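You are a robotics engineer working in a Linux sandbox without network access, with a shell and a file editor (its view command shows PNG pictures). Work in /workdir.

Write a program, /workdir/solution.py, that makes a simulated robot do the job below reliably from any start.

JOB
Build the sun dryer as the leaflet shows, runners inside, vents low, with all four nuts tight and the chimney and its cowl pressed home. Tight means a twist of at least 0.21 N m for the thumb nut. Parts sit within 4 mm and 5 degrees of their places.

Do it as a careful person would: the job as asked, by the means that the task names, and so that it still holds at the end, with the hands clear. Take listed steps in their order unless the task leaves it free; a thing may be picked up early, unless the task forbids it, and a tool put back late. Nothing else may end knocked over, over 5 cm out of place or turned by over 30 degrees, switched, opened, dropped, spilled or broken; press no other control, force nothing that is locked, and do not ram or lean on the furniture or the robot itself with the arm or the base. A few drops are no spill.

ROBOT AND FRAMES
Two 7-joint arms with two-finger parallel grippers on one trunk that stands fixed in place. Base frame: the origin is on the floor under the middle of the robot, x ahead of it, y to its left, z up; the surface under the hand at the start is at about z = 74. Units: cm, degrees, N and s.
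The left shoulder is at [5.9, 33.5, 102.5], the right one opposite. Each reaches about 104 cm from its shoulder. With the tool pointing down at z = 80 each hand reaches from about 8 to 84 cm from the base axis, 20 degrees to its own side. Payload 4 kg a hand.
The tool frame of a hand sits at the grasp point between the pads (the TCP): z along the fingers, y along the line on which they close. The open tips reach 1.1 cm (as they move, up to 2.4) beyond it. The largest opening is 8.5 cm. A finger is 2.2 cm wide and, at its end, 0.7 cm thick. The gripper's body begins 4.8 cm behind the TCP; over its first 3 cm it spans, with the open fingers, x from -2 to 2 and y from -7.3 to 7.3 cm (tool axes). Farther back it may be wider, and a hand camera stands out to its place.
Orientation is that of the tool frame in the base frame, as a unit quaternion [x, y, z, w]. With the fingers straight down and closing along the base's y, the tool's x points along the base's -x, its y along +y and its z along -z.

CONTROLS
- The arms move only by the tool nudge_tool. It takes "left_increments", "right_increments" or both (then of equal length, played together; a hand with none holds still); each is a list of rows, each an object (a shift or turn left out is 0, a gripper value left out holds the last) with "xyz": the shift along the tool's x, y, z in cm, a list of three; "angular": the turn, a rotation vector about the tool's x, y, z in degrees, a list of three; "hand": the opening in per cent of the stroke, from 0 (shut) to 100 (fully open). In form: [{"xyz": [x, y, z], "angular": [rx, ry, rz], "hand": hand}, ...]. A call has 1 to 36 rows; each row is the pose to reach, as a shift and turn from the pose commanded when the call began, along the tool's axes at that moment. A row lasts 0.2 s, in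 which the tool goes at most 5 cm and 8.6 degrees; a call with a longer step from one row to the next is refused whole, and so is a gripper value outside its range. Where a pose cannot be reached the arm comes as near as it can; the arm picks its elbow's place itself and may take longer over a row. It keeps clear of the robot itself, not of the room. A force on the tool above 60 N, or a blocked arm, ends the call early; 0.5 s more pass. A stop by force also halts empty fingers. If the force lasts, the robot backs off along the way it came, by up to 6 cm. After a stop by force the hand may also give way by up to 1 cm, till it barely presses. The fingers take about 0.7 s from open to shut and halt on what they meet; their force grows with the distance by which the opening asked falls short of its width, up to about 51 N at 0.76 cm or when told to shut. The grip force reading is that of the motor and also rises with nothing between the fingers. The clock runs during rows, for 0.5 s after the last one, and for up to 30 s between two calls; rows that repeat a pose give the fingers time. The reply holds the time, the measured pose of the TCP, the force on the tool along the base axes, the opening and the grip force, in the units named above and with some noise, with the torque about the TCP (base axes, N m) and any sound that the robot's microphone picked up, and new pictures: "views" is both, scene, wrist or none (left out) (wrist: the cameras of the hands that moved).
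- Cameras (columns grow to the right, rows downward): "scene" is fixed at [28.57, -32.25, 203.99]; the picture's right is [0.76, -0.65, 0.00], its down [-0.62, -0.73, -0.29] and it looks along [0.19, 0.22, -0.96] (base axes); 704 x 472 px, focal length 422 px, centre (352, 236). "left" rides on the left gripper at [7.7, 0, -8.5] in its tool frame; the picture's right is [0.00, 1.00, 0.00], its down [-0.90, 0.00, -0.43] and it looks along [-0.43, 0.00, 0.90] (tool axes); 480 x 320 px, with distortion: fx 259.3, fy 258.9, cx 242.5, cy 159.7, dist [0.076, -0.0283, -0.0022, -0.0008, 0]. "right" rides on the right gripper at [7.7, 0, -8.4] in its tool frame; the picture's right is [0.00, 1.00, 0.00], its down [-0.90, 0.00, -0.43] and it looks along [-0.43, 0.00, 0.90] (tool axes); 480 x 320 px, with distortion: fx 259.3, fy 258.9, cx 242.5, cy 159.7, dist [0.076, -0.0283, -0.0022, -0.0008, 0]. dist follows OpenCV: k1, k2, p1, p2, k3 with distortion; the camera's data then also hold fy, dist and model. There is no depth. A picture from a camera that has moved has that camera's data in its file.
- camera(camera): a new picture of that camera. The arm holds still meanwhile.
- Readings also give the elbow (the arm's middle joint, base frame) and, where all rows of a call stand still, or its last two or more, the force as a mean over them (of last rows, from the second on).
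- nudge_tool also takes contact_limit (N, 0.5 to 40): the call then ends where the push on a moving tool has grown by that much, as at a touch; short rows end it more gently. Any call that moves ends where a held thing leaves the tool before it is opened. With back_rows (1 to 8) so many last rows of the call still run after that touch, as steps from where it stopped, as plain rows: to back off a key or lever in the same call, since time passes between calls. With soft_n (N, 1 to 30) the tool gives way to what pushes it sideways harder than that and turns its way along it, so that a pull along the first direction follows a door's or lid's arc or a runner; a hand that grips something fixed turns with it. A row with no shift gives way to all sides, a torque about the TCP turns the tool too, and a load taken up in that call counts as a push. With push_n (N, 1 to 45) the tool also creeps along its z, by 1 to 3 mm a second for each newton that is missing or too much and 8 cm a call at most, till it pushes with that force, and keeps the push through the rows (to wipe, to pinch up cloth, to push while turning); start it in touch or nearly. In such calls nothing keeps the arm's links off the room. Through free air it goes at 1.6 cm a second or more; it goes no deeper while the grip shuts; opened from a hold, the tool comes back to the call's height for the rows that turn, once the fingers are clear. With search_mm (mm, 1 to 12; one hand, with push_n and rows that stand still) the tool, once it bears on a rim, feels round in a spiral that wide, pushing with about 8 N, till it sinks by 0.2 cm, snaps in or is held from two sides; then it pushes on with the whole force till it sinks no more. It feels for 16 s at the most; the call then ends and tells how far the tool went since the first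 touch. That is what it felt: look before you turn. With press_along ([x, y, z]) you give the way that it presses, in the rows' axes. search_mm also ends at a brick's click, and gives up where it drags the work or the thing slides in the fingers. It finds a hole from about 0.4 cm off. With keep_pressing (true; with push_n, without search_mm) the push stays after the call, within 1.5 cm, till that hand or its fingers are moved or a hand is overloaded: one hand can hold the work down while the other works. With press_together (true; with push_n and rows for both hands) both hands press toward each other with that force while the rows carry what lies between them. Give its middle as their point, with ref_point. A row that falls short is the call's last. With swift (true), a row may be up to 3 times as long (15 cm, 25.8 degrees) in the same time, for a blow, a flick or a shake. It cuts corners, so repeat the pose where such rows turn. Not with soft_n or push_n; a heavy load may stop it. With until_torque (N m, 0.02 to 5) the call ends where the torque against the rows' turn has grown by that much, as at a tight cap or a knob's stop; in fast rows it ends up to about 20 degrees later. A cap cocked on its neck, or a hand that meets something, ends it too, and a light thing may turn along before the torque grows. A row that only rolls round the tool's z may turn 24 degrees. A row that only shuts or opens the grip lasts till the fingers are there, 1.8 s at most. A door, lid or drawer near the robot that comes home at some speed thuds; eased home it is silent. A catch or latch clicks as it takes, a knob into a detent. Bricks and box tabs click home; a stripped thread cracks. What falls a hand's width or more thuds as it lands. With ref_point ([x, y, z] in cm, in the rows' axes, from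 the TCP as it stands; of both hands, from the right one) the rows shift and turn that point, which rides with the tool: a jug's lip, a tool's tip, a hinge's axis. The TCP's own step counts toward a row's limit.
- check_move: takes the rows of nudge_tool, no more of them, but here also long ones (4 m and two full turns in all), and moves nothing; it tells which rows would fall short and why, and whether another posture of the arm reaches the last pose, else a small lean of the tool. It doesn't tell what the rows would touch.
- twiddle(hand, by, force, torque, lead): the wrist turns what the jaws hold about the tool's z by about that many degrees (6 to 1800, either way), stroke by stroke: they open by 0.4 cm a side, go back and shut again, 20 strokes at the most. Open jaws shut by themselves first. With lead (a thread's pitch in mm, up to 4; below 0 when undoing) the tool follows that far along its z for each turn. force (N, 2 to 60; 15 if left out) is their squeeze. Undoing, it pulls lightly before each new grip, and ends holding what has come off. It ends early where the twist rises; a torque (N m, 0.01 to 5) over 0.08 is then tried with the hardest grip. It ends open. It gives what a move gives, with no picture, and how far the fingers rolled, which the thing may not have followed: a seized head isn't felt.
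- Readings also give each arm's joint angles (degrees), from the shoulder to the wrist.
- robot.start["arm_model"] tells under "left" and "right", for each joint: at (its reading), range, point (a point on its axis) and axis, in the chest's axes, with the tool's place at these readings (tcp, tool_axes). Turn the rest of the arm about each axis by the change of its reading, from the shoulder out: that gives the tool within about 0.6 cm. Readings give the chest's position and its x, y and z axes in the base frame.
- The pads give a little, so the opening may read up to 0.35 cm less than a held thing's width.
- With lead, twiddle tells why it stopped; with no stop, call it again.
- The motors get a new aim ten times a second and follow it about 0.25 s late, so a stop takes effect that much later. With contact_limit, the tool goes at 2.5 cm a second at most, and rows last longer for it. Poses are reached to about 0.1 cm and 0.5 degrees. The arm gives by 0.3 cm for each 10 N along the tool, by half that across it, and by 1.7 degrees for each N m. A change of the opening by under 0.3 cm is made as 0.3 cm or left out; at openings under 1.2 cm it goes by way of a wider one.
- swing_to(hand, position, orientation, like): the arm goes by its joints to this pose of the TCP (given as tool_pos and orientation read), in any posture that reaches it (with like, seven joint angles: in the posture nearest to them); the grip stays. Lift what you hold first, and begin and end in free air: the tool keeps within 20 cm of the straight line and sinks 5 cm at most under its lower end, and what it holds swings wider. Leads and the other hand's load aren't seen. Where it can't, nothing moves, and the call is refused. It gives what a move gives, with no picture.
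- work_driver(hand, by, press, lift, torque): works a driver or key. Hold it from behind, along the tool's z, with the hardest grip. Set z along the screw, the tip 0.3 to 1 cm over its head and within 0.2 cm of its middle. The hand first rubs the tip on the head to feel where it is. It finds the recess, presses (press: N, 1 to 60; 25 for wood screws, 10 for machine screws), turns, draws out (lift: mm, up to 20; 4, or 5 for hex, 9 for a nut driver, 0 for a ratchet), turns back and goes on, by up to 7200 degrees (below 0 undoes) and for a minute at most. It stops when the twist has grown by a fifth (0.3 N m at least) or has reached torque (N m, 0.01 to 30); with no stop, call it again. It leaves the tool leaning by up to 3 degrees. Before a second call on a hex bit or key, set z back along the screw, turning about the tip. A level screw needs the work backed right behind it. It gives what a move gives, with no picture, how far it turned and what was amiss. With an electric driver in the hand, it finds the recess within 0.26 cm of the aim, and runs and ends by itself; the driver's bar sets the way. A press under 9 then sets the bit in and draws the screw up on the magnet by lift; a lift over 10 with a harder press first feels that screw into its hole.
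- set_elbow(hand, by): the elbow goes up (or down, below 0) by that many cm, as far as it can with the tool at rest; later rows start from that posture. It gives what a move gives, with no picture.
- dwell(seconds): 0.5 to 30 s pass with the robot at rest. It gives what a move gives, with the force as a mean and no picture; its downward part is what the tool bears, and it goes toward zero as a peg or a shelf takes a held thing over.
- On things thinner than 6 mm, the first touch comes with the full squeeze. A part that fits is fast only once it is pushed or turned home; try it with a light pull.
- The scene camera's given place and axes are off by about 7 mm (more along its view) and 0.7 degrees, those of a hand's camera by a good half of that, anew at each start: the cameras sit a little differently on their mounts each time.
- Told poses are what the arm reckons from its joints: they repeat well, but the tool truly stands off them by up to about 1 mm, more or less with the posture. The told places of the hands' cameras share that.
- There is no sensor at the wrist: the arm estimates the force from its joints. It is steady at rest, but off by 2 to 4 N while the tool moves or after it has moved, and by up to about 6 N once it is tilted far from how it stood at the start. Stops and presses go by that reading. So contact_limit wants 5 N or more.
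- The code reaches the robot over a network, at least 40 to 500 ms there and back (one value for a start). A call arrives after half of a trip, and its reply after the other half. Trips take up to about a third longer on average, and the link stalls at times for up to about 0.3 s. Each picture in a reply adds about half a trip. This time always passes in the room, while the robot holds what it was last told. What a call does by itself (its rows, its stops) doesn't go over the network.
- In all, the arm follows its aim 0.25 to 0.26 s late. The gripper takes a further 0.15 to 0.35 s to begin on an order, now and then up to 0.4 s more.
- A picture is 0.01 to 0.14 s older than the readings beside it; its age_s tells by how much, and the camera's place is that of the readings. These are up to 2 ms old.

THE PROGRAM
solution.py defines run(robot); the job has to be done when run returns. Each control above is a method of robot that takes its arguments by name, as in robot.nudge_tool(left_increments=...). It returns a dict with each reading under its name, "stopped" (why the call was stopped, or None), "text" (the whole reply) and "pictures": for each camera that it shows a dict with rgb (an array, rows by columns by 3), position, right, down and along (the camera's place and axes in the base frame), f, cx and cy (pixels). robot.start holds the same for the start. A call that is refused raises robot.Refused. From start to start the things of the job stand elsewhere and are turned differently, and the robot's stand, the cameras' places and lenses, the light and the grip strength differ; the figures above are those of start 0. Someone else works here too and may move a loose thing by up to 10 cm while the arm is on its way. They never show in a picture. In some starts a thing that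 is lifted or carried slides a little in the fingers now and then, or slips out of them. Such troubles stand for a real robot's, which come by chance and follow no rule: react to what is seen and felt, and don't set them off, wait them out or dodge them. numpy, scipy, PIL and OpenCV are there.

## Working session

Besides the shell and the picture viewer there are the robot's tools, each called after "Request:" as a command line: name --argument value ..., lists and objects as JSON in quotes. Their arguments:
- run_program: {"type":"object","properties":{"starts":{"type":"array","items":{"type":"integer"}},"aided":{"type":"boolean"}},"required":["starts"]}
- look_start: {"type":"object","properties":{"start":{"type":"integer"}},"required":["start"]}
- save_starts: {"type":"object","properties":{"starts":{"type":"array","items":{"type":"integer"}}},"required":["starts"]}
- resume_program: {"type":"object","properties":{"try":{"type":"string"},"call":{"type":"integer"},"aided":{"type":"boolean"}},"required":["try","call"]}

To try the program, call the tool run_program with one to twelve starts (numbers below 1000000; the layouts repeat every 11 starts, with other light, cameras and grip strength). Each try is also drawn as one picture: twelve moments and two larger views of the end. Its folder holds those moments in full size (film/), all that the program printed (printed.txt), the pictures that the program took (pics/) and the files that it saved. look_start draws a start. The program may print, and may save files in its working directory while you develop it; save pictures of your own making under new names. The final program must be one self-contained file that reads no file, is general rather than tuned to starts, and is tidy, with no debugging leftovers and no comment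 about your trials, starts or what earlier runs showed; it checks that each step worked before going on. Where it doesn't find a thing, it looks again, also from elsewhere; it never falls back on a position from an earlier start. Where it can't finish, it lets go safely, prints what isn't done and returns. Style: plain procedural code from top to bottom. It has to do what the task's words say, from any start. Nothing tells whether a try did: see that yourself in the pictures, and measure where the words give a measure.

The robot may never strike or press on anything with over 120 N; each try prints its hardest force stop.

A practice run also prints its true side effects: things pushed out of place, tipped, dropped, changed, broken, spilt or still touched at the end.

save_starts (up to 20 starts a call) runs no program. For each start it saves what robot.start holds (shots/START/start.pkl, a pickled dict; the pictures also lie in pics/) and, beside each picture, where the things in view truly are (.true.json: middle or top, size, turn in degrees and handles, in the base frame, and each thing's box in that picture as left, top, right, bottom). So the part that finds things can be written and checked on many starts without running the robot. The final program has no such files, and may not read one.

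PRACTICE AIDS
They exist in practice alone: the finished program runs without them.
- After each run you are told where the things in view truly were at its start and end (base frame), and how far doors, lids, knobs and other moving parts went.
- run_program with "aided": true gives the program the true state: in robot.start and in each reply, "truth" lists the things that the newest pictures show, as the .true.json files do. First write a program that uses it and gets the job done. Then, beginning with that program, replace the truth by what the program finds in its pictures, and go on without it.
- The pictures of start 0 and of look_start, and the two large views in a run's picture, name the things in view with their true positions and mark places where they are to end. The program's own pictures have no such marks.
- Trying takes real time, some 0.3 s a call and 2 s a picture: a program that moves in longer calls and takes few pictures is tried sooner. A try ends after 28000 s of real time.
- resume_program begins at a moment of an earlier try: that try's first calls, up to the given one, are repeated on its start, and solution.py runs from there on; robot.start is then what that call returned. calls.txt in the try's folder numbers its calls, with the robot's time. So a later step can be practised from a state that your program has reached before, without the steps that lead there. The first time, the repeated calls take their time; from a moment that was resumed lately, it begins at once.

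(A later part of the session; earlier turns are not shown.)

View /workdir/view/s0.png

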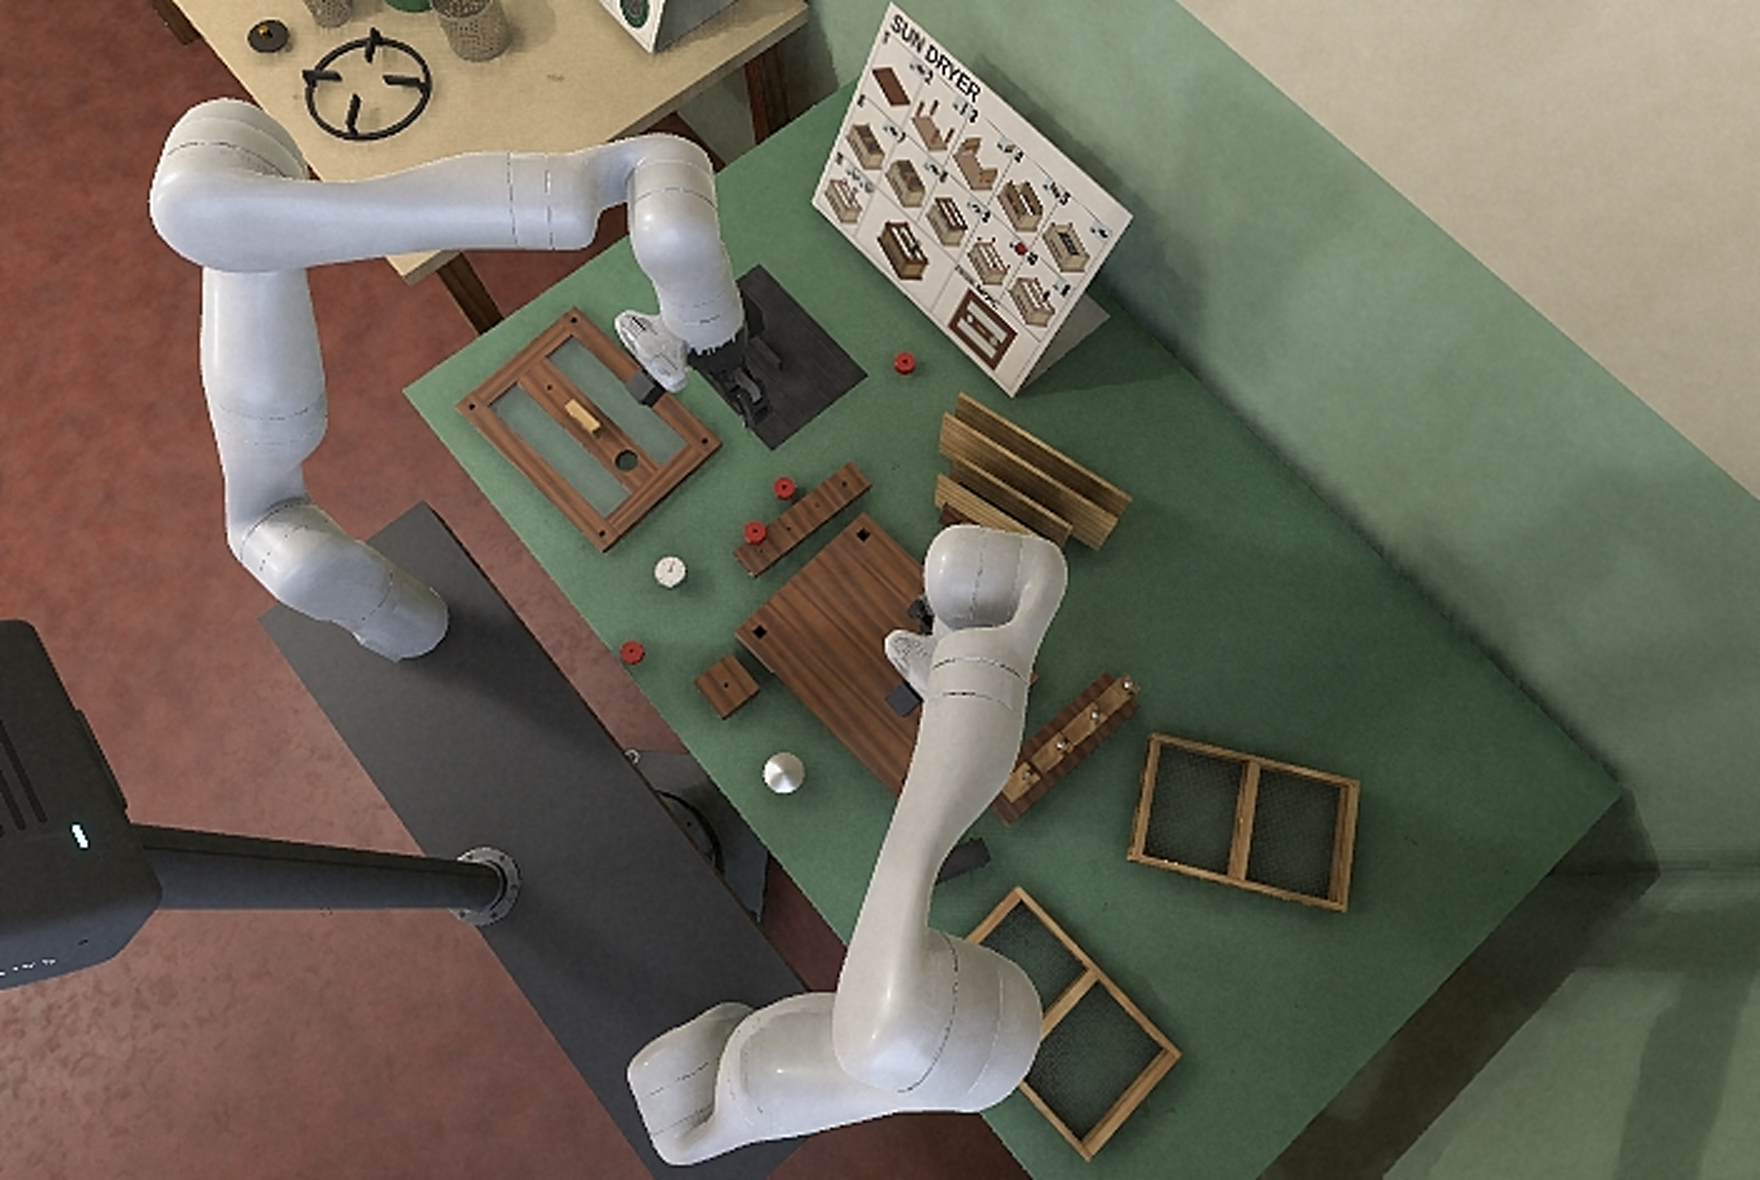

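View /workdir/view/s1.png

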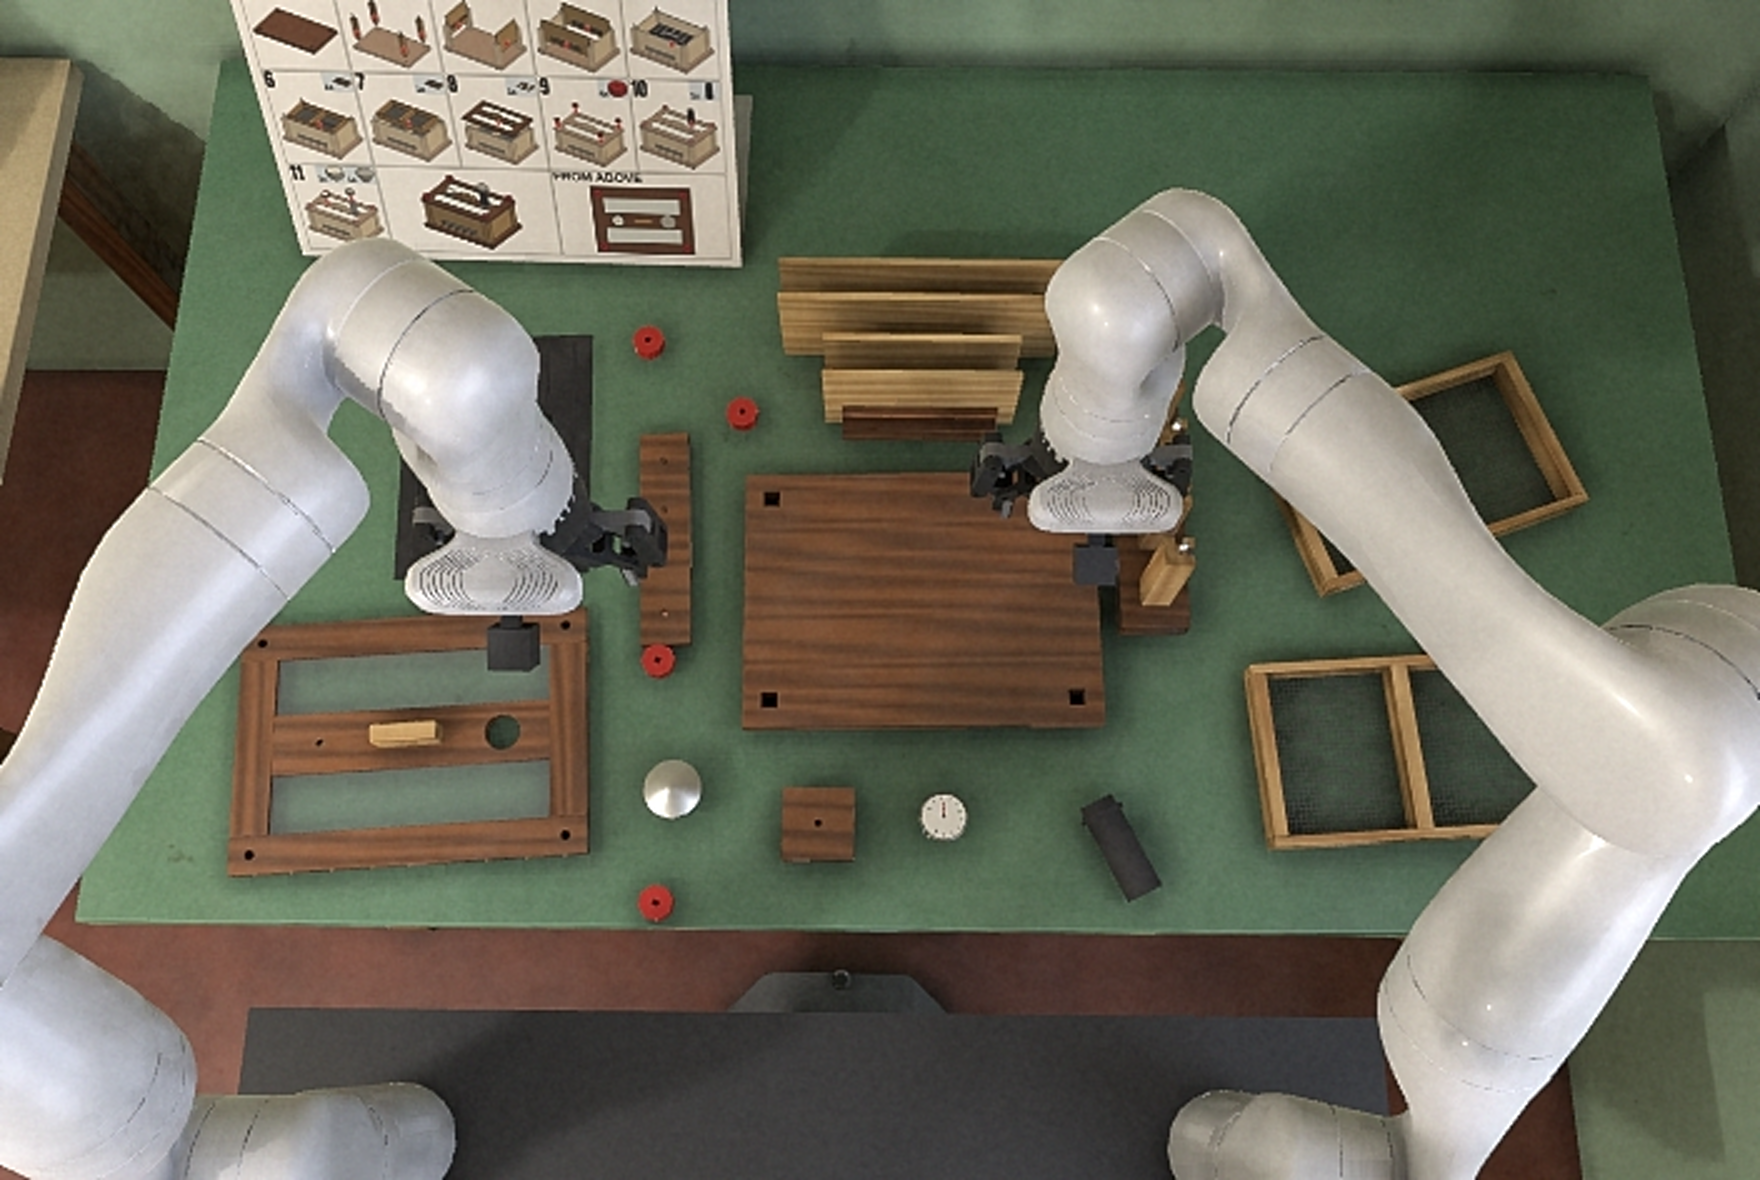

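View /workdir/view/s8.png

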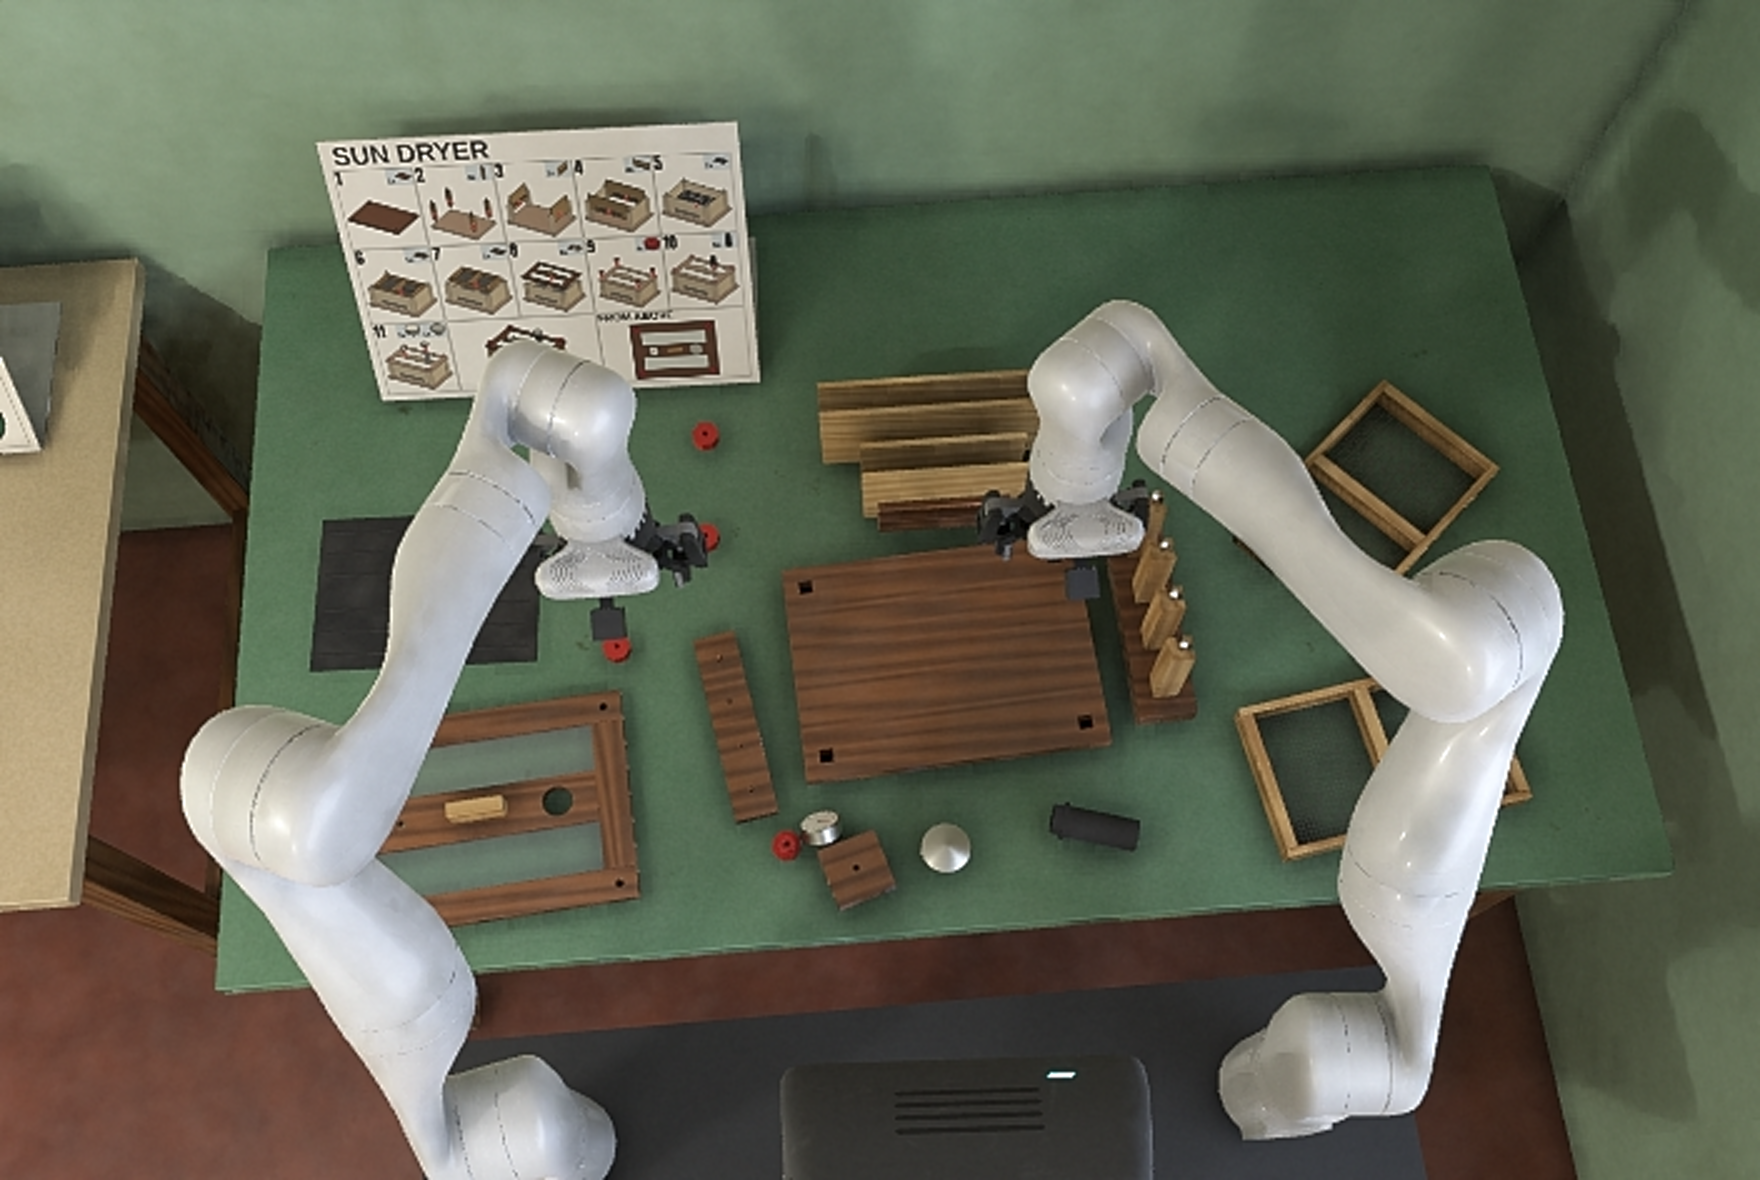

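```bash
cd /workdir; python3 -c "
import cv2, numpy as np
def L(s): 
    im=cv2.resize(cv2.imread(f'shots/{s}/pics/000_scene.png'),None,fx=1.35,fy=1.35,interpolation=cv2.INTER_CUBIC)
    cv2.putText(im,str(s),(10,30),0,1,(0,255,255),2); return im
for n,g in enumerate([(2,3,4,5),(6,7,9,10)]):
    cv2.imwrite(f'view/m{n}.png',np.vstack([np.hstack([L(g[0]),L(g[1])]),np.hstack([L(g[2]),L(g[3])])]))
import pickle
for s in range(11):
    d=pickle.load(open(f'shots/{s}/start.pkl','rb'))
    p=d['pictures']
    print(s,d['left_tool_pos'],d['right_tool_pos'],d['chest position'],p['scene']['position'],p['scene']['f'],p['scene']['rgb'].shape,p['left']['f'],p['left']['cx'],p['left']['cy'],p['left'].get('dist'),p['left']['position']-d['left_tool_pos'], p['left']['along'], 'dist' in p['scene'])
"
```

```text
0 [50.81, 19.17, 102.66] [50.53, -19.96, 99.06] [0.0, 0.0, 102.48] [ 28.57 -32.25 203.99] 422.0 (472, 704, 3) 259.3 242.5 159.7 [ 0.076  -0.0283 -0.0022 -0.0008  0.    ] [-7.74  0.04  8.53] [ 4.315e-01 -3.000e-04 -9.022e-01] False
1 [43.23, 15.57, 108.85] [51.07, -18.53, 100.88] [0.0, 0.0, 102.51] [ 14.61  -5.24 198.2 ] 579.3 (472, 704, 3) 259.3 242.5 159.7 [ 0.076  -0.0283 -0.0022 -0.0008  0.    ] [-7.7   0.05  8.53] [ 4.327e-01 -4.000e-04 -9.016e-01] False
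2 [45.12, 8.87, 106.35] [45.21, -30.12, 104.69] [0.01, -0.0, 102.48] [ 20.83  10.52 202.95] 579.2 (472, 704, 3) 259.3 242.5 159.7 [ 0.076  -0.0283 -0.0022 -0.0008  0.    ] [-7.72 -0.05  8.53] [ 0.4327  0.0015 -0.9015] False
3 [43.76, 14.22, 107.72] [47.36, -26.73, 103.82] [0.0, 0.02, 102.48] [ 16.39  -4.15 205.13] 576.6 (472, 704, 3) 259.3 242.5 159.7 [ 0.076  -0.0283 -0.0022 -0.0008  0.    ] [-7.67  0.02  8.54] [ 4.302e-01 -2.000e-04 -9.027e-01] False
4 [53.11, 11.53, 101.28] [44.99, -30.59, 106.42] [-0.01, -0.0, 102.48] [ 13.22 106.66 225.34] 648.4 (472, 704, 3) 259.3 242.5 159.7 [ 0.076  -0.0283 -0.0022 -0.0008  0.    ] [-7.64 -0.05  8.54] [ 0.4299  0.0011 -0.9029] False
5 [51.64, 16.7, 103.1] [47.54, -26.33, 104.56] [-0.01, 0.01, 102.5] [  4.58 -32.75 229.94] 648.4 (472, 704, 3) 259.3 242.5 159.7 [ 0.076  -0.0283 -0.0022 -0.0008  0.    ] [-7.69  0.08  8.52] [ 0.4313 -0.0011 -0.9022] False
6 [52.57, 13.81, 101.36] [56.47, -37.49, 99.07] [0.0, 0.01, 102.46] [2.0000e-01 2.4200e+01 2.3095e+02] 616.8 (472, 704, 3) 259.3 242.5 159.7 [ 0.076  -0.0283 -0.0022 -0.0008  0.    ] [-7.73  0.02  8.53] [ 4.312e-01  8.000e-04 -9.023e-01] False
7 [52.28, 14.8, 99.06] [49.07, -23.39, 99.87] [0.01, -0.0, 102.5] [-12.78 -10.24 233.66] 648.4 (472, 704, 3) 259.3 242.5 159.7 [ 0.076  -0.0283 -0.0022 -0.0008  0.    ] [-7.7   0.05  8.52] [ 0.4313 -0.     -0.9022] False
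8 [49.75, 21.9, 105.48] [51.96, -15.93, 100.93] [0.0, -0.0, 102.5] [ -4.3    3.63 233.54] 648.4 (472, 704, 3) 259.3 242.5 159.7 [ 0.076  -0.0283 -0.0022 -0.0008  0.    ] [-7.74  0.09  8.54] [ 0.4304  0.0013 -0.9027] False
9 [54.23, 3.66, 106.29] [43.02, -33.16, 106.34] [-0.0, -0.02, 102.47] [ 33.3   76.38 146.32] 416.9 (472, 704, 3) 259.3 242.5 159.7 [ 0.076  -0.0283 -0.0022 -0.0008  0.    ] [-7.58 -0.06  8.51] [ 4.272e-01  5.000e-04 -9.041e-01] False
10 [45.26, 8.39, 105.31] [51.4, -37.14, 101.69] [-0.01, 0.01, 102.48] [ 32.4  -40.16 204.88] 426.0 (472, 704, 3) 259.3 242.5 159.7 [ 0.076  -0.0283 -0.0022 -0.0008  0.    ] [-7.69 -0.07  8.5 ] [ 0.4301  0.0018 -0.9028] False
```

View /workdir/view/m0.png

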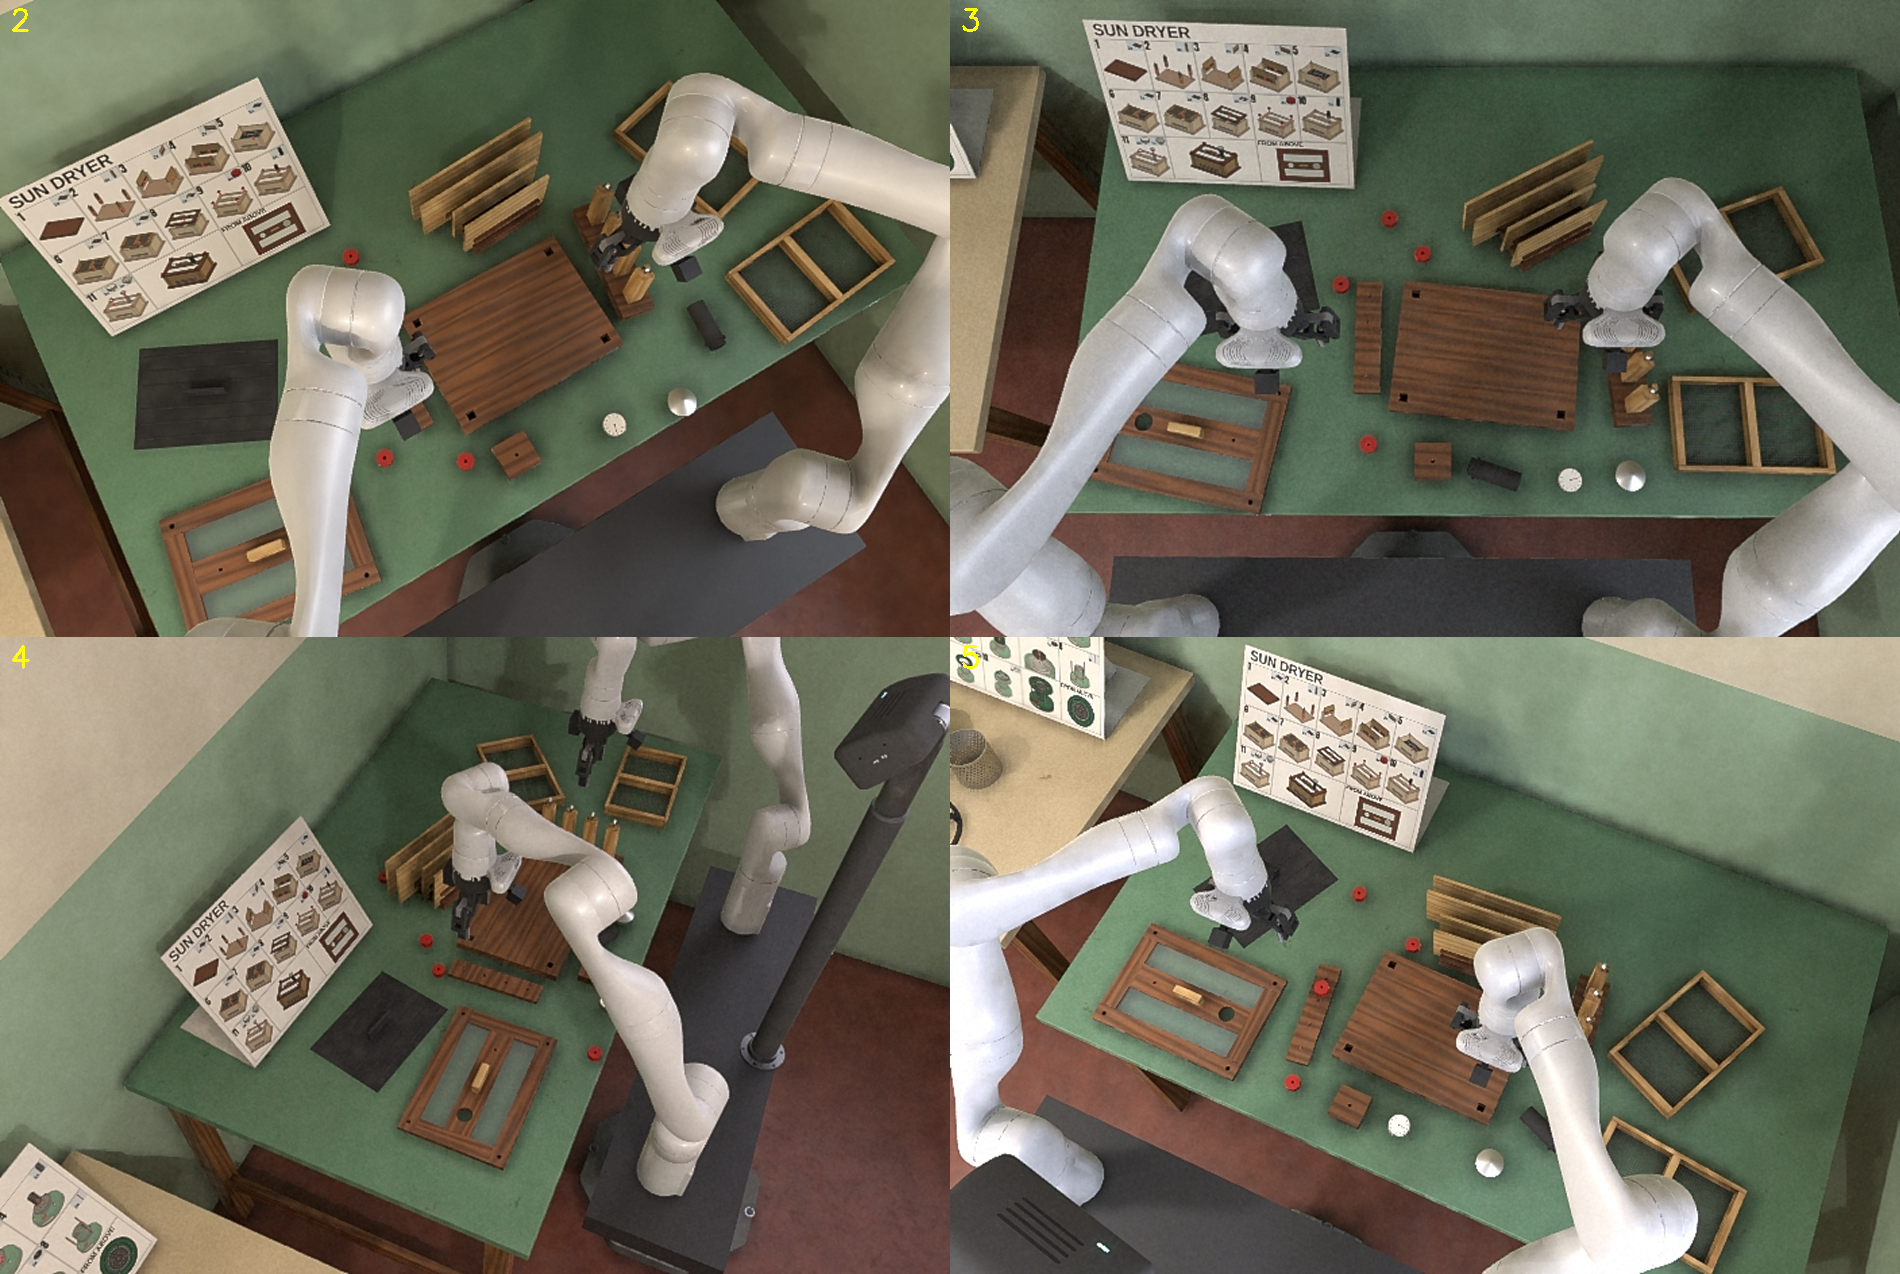

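View /workdir/view/m1.png

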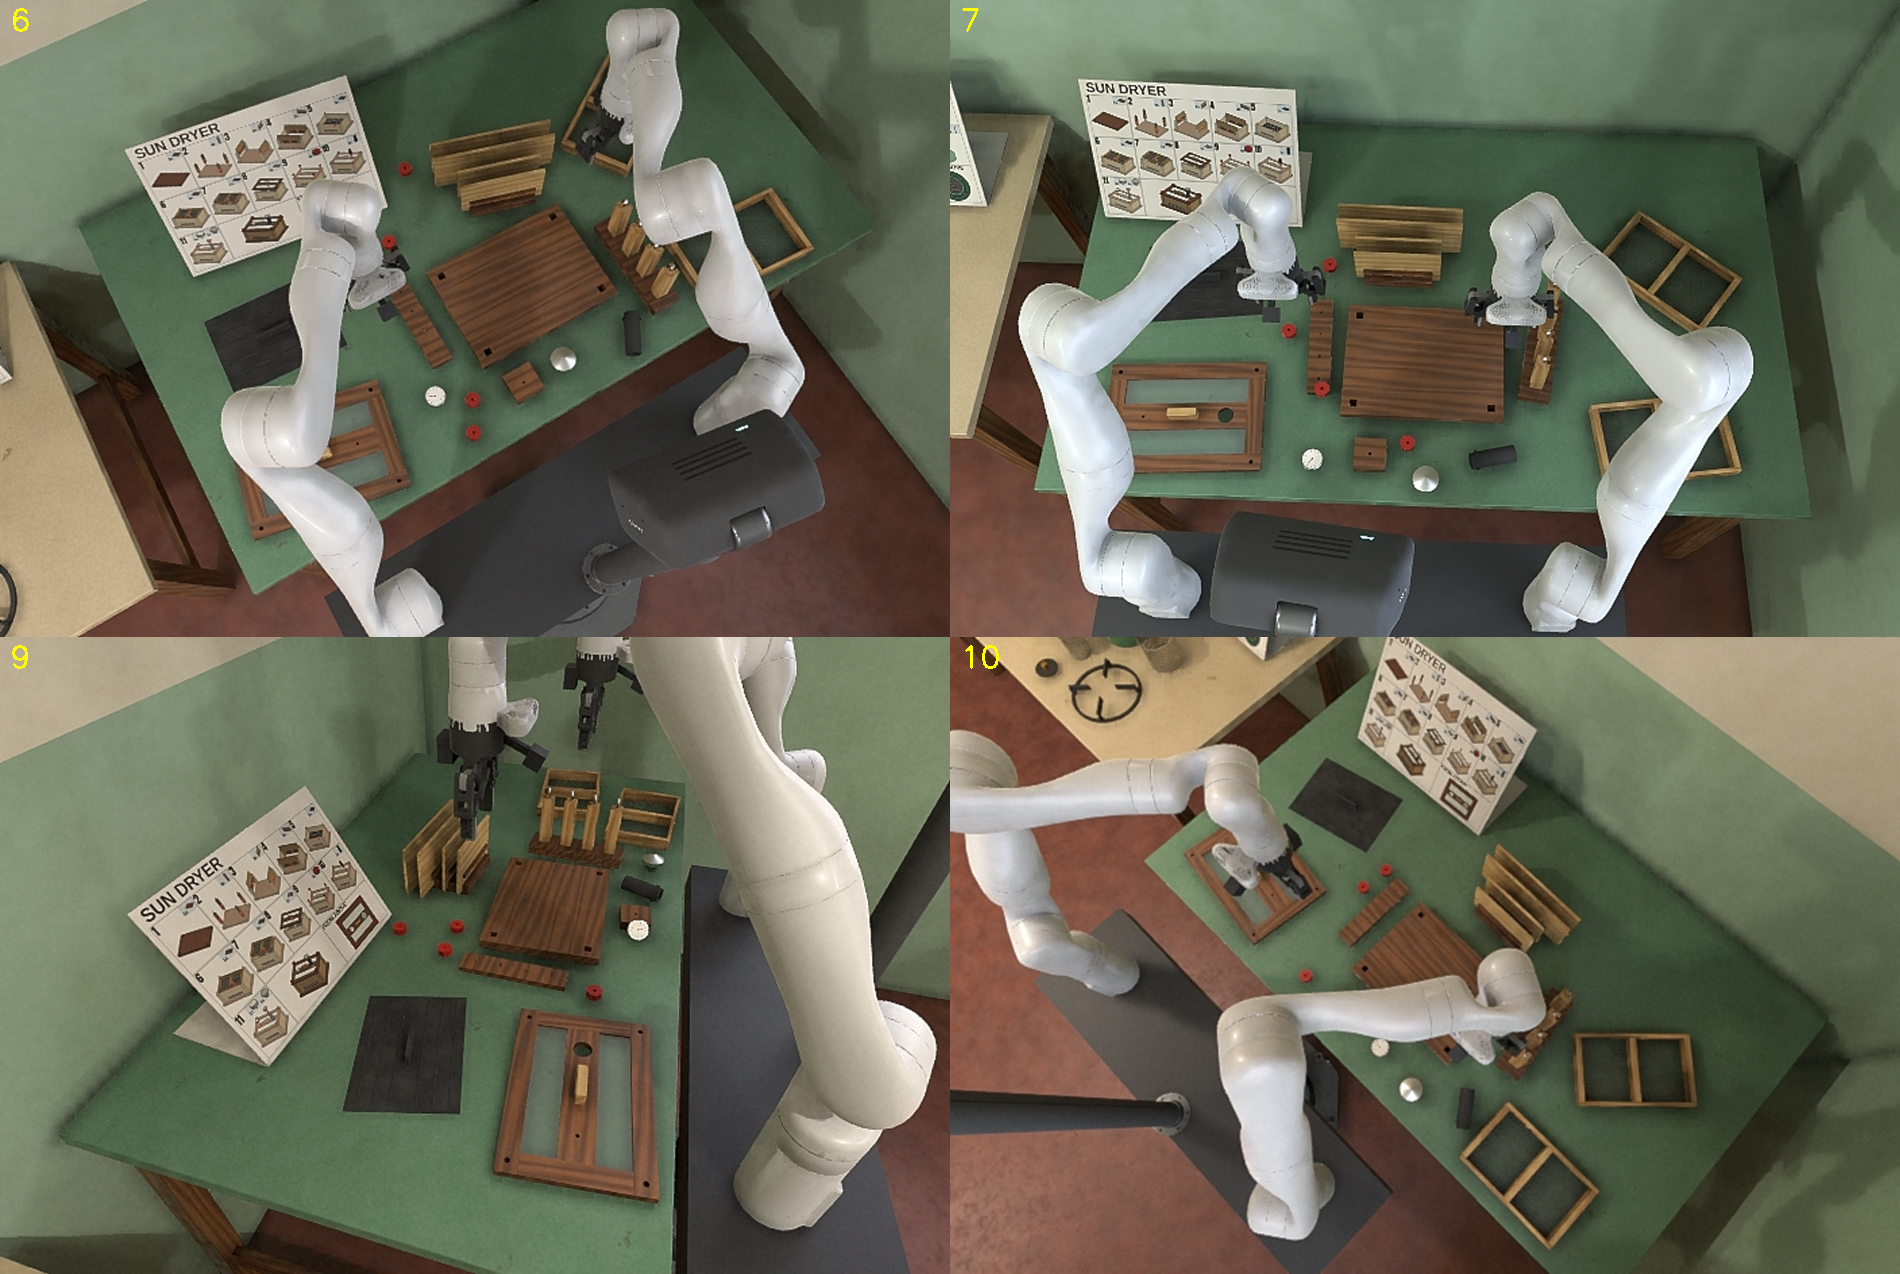

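```bash
cd /workdir; mkdir -p dev; cat > dev/lib0.py <<'EOF'
import numpy as np, cv2, pickle, time
from scipy.spatial.transform import Rotation as Rot

def rz(a): return Rot.from_euler('z',a,degrees=True).as_matrix()
def rv(v): return Rot.from_rotvec(v,degrees=True).as_matrix()
DOWN=np.array([[-1.,0,0],[0,1,0],[0,0,-1]])
def down(yaw=0,pitch=0,roll=0):
    # pitch>0: fingers lean towards the hand's heading
    return rz(yaw)@rv([0,-pitch,0])@rv([roll,0,0])@DOWN
S={}
def init(robot):
    S['robot']=robot; S['last']=robot.start; S['n']=0
def pose(h):
    r=S['last']; return np.array(r[h+'_tool_pos'],float),Rot.from_quat(r[h+'_orientation']).as_matrix()
def call(name,**k):
    r=getattr(S['robot'],name)(**k)
    if 'left_tool_pos' in r: S['last']=r
    return r
def go(h,p,R=None,hand=None,step=4.5,turn=8,**k):
    p0,R0=pose(h); p=np.array(p,float)
    if R is None: R=R0
    d=R0.T@(p-p0); w=Rot.from_matrix(R0.T@R).as_rotvec(degrees=True)
    n=int(max(1,np.ceil(np.linalg.norm(d)/step),np.ceil(np.linalg.norm(w)/turn)))
    rows=[dict(xyz=list(d*(i+1)/n),angular=list(w*(i+1)/n)) for i in range(n)]
    if hand is not None:
        for r in rows: r['hand']=hand
    r=call('nudge_tool',**{h+'_increments':rows},**k)
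    p1,R1=pose(h)
    print('go',h,np.round(p,1),'err',np.round(p1-p,2),round(Rot.from_matrix(R1.T@R).magnitude()*57.3,2),r['stopped'],r[h+'_joint angles'],r['t'])
    return r
def swing(h,p,R,**k):
    try:
        r=call('swing_to',hand=h,position=[float(x) for x in p],orientation=list(Rot.from_matrix(R).as_quat()),**k)
        print('swing',h,p,r[h+'_tool_pos'],r[h+'_joint angles'],r['t'],r['stopped'])
        return r
    except S['robot'].Refused as e:
        print('refused',e)
def snap(h,name):
    r=call('camera',camera=h)
    pic=r['pictures'][h]
    pickle.dump(dict(pic=pic,r={k:v for k,v in r.items() if k!='pictures'}),open(name+'.pkl','wb'))
    return pic
def cam_pose(eye,target,up=(0,0,1)):
    # tool pose so that the hand camera sits at eye and looks at target
    a=np.array(target,float)-eye; a/=np.linalg.norm(a)
    r=np.cross(a,up); r/=np.linalg.norm(r); d=np.cross(a,r)
    C=np.array([[0,1,0],[-0.9022,0,-0.4315],[-0.4315,0,0.9022]]).T
    R=np.array([r,d,a]).T@C.T
    return np.array(eye)-R@np.array([7.7,0,-8.5]),R
EOF
python3 - <<'EOF'
import pickle,numpy as np
d=pickle.load(open('/workdir/shots/8/start.pkl','rb'))['pictures']['scene']
def ray(u,v): return d['along']+d['right']*(u/2.5-d['cx'])/d['f']+d['down']*(v/2.5-d['cy'])/d['f']
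def hit(u,v,z):
    r=ray(u,v); return d['position']+r*(z-d['position'][2])/r[2]
print(hit(383,401,74),hit(760,381,74))
for z in (90,95,100,105): print(z,hit(317,142,z),hit(737,122,z))
print('table',hit(217,990,74),hit(1672,872,74),hit(1490,165,74),hit(270,248,74))
print('small',hit(945,847,77),hit(1095,827,76),hit(857,868,76))
EOF
```

```text
[85.18397463 51.88998972 74.        ] [84.42395345 10.08480701 74.        ]
90 [108.11236338  55.13711552  90.        ] [107.19390103  10.29064043  90.        ]
95 [104.19664778  53.34294262  95.        ] [103.31017869  10.05862704  95.        ]
100 [100.28093219  51.54876972 100.        ] [ 99.42645635   9.82661365 100.        ]
105 [ 96.36521659  49.75459683 105.        ] [ 95.542734     9.59460026 105.        ]
table [22.087233   65.67270075 74.        ] [ 22.36552502 -77.11411287  74.        ] [106.52306465 -77.25691757  74.        ] [106.20940878  65.56446127  74.        ]
small [29.83324371 -5.42048284 77.        ] [ 30.8827351  -20.43403827  76.        ] [28.65461664  3.29892842 76.        ]
```

```bash
cd /workdir; cat dev/lib0.py > solution.py; cat >> solution.py <<'EOF'

def run(robot):
    init(robot)
    n=np.array([-0.866,0,0.5])
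    k=0
    go('left',[55,25,112],down(0,30))
    for s,ys in ((22,(44,31,18)),(13,(18,31,44)),(6,(44,31,18))):
        for y in ys:
            t=np.array([85+0.5*s,y,74+0.866*s])
            p,R=cam_pose(t+n*17.5,t,up=(0,0,-1)) if 0 else cam_pose(t+n*17.5,t)
            print(p,R[:,2])
            chk=None
            if k==0:
                swing('left',p+np.array([-8,0,8]),R)
            go('left',p,R)
            snap('left',f'leaf{k}'); k+=1
EOF
python3 - <<'EOF'
import sys; sys.path.insert(0,'/workdir/dev')
from lib0 import *
n=np.array([-0.866,0,0.5])
for s in (22,13,6):
    t=np.array([85+0.5*s,31,74+0.866*s])
    for up in ((0,0,1),(0,0,-1)):
        p,R=cam_pose(t+n*17.5,t,up=up)
        print(p,R[:,2],R[:,0],(p-t)@n)
EOF
```

```text
[88.72400084 31.         93.46641308] [ 0.99707714  0.         -0.0774227 ] [0.0774227  0.         0.99707714] 6.5082218101599425
[92.00326298 31.         99.14609511] [ 0.56556764  0.         -0.82479715] [-0.82479715  0.         -0.56556764] 6.508221810159946
[84.22400084 31.         85.67241308] [ 0.99707714  0.         -0.0774227 ] [0.0774227  0.         0.99707714] 6.5082218101599425
[87.50326298 31.         91.35209511] [ 0.56556764  0.         -0.82479715] [-0.82479715  0.         -0.56556764] 6.508221810159946
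[80.72400084 31.         79.61041308] [ 0.99707714  0.         -0.0774227 ] [0.0774227  0.         0.99707714] 6.5082218101599425
[84.00326298 31.         85.29009511] [ 0.56556764  0.         -0.82479715] [-0.82479715  0.         -0.56556764] 6.508221810159946
```

```bash
cd /workdir; cat dev/lib0.py > solution.py; cat >> solution.py <<'EOF'

def run(robot):
    init(robot)
    n=np.array([-0.866,0,0.5])
    k=0
    go('left',[60,30,112],down(0,30))
    for s,ys in ((23,(44,31,18)),(15,(18,31,44)),(7,(44,31,18))):
        for y in ys:
            t=np.array([85+0.5*s,y,74+0.866*s])
            p,R=cam_pose(t+n*15.5,t,up=(0,0,-1))
            go('left',p,R)
            snap('left',f'leaf{k}'); k+=1
    go('left',[60,30,112],down(0,0))
EOF
```

```text
(no output)
```

Request:
run_program --starts '[8]' --aided true

```text
start 8: the program ran to its end; ended at 26 s after 20 calls; force stops 0; side effects: none; picture: runs/002_start8/film.png
truly, at the start (base frame, cm): dryer base middle [50.9, -6.4, 75.2], turned -87.0 degrees; corner post middle [45.6, -28.5, 82.4], turned -88.0 degrees; corner post middle [50.8, -28.3, 82.4], turned -88.0 degrees; corner post middle [56.0, -28.1, 82.4], turned -88.0 degrees; corner post middle [61.2, -28.0, 82.4], turned -88.0 degrees; end wall middle [67.1, -8.0, 80.3], turned 90.0 degrees; vented wall middle [74.5, -8.1, 80.3], turned -90.0 degrees; end wall middle [70.5, -8.1, 80.3], turned 90.0 degrees; vented wall middle [77.9, -8.1, 80.3], turned -90.0 degrees; heat plate middle [63.3, 47.3, 75.4], turned 88.0 degrees; drying screen middle [36.7, -49.5, 75.4], turned -81.0 degrees; drying screen middle [64.5, -53.4, 75.4], turned -49.0 degrees; glazed lid middle [38.3, 41.3, 75.9], turned -86.0 degrees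; thermometer middle [33.1, 7.1, 75.2], turned 97.0 degrees; thumb nut middle [32.5, 10.8, 74.8], turned -112.0 degrees; thumb nut middle [78.7, 17.0, 74.8], turned 74.0 degrees
truly, at the end (base frame, cm): dryer base middle [50.9, -6.4, 75.2], turned -87.0 degrees; corner post middle [45.6, -28.5, 82.4], turned -88.0 degrees; corner post middle [50.8, -28.3, 82.4], turned -88.0 degrees; corner post middle [56.0, -28.1, 82.4], turned -88.0 degrees; corner post middle [61.2, -28.0, 82.4], turned -88.0 degrees; end wall middle [67.1, -8.0, 80.3], turned 90.0 degrees; vented wall middle [74.5, -8.1, 80.3], turned -90.0 degrees; end wall middle [70.5, -8.1, 80.3], turned 90.0 degrees; vented wall middle [77.9, -8.1, 80.3], turned -90.0 degrees; heat plate middle [63.3, 47.3, 75.4], turned 88.0 degrees; drying screen middle [36.7, -49.5, 75.4], turned -81.0 degrees; drying screen middle [64.5, -53.4, 75.4], turned -49.0 degrees; glazed lid middle [38.3, 41.3, 75.9], turned -86.0 degrees; thermometer middle [33.1, 7.1, 75.2], turned 97.0 degrees; thumb nut middle [32.5, 10.8, 74.8], turned -112.0 degrees; thumb nut middle [78.7, 17.0, 74.8], turned 74.0 degrees
go left [ 60.  30. 112.] err [-0.04  0.01 -0.02] 0.41 None [-25.3, 13.8, -37.9, 87.6, 16.7, 52.7, 163.9] 1.4
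go left [94.2 44.  99. ] err [-3.31 -1.19  1.51] 0.11 None [-16.8, 69.3, -74.2, 21.0, 70.2, 69.6, 175.8] 5.3
go left [94.2 31.  99. ] err [-0.59  1.73  0.13] 1.42 None [1.4, 73.6, -113.3, 1.2, 115.4, 72.4, 176.0] 8.5
go left [94.2 18.  99. ] err [-0.6   8.64 -0.02] 1.23 None [6.5, 73.9, -127.5, 1.5, 132.5, 72.4, 171.3] 11.9
go left [90.2 18.  92.1] err [0.01 0.03 0.07] 0.5 None [1.4, 87.0, -124.5, 35.8, 135.6, 81.9, 149.7] 13.6
go left [90.2 31.  92.1] err [ 0.01 -0.22 -0.09] 0.36 None [-11.0, 88.7, -127.1, 41.6, 132.1, 83.0, 157.7] 15.7
go left [90.2 44.  92.1] err [0.   0.06 0.07] 0.18 None [-20.3, 88.4, -129.9, 37.8, 128.8, 80.8, 169.8] 17.2
go left [86.2 44.  85.2] err [0.   0.02 0.02] 0.29 None [-27.3, 98.6, -127.8, 57.6, 131.4, 83.1, 161.4] 19.1
go left [86.2 31.  85.2] err [-0.11  0.24 -0.1 ] 0.23 None [-17.7, 98.6, -125.0, 61.0, 135.1, 85.7, 149.0] 21.2
go left [86.2 18.  85.2] err [-0.08 -0.09  0.01] 0.28 None [-4.4, 96.5, -123.0, 55.4, 138.9, 86.3, 140.3] 22.7
go left [ 60.  30. 112.] err [-0.02 -0.13 -0.03] 0.28 None [-20.0, 51.3, -88.2, 45.9, 59.3, 114.5, 148.0] 26.0
```

```bash
cd /workdir; ls runs/002_start8 runs/002_start8/pics; cat runs/002_start8/calls.txt | head -8; python3 -c "
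import cv2,numpy as np,pickle
def L(k):
    d=pickle.load(open(f'runs/002_start8/leaf{k}.pkl','rb'))
    return cv2.resize(d['pic']['rgb'][::-1,::-1,::-1],None,fx=1.4,fy=1.4,interpolation=cv2.INTER_CUBIC)
cv2.imwrite('view/a.png',np.vstack([np.hstack([L(k) for k in r]) for r in ((0,1,2),(5,4,3),(6,7,8))]))
"
```

```text
runs/002_start8:
calls.txt
film
film.png
leaf0.pkl
leaf1.pkl
leaf2.pkl
leaf3.pkl
leaf4.pkl
leaf5.pkl
leaf6.pkl
leaf7.pkl
leaf8.pkl
pics
printed.txt
solution.py

runs/002_start8/pics:
000_left.json
000_left.png
000_right.json
000_right.png
000_scene.json
000_scene.png
004_left.json
004_left.png
006_left.json
006_left.png
009_left.json
009_left.png
011_left.json
011_left.png
013_left.json
013_left.png
016_left.json
016_left.png
018_left.json
018_left.png
020_left.json
020_left.png
023_left.json
023_left.png
1 1.4 s nudge_tool
2 5.3 s nudge_tool
3 5.4 s camera
4 8.5 s nudge_tool
5 8.6 s camera
6 11.9 s nudge_tool
7 12.1 s camera
8 13.6 s nudge_tool
```

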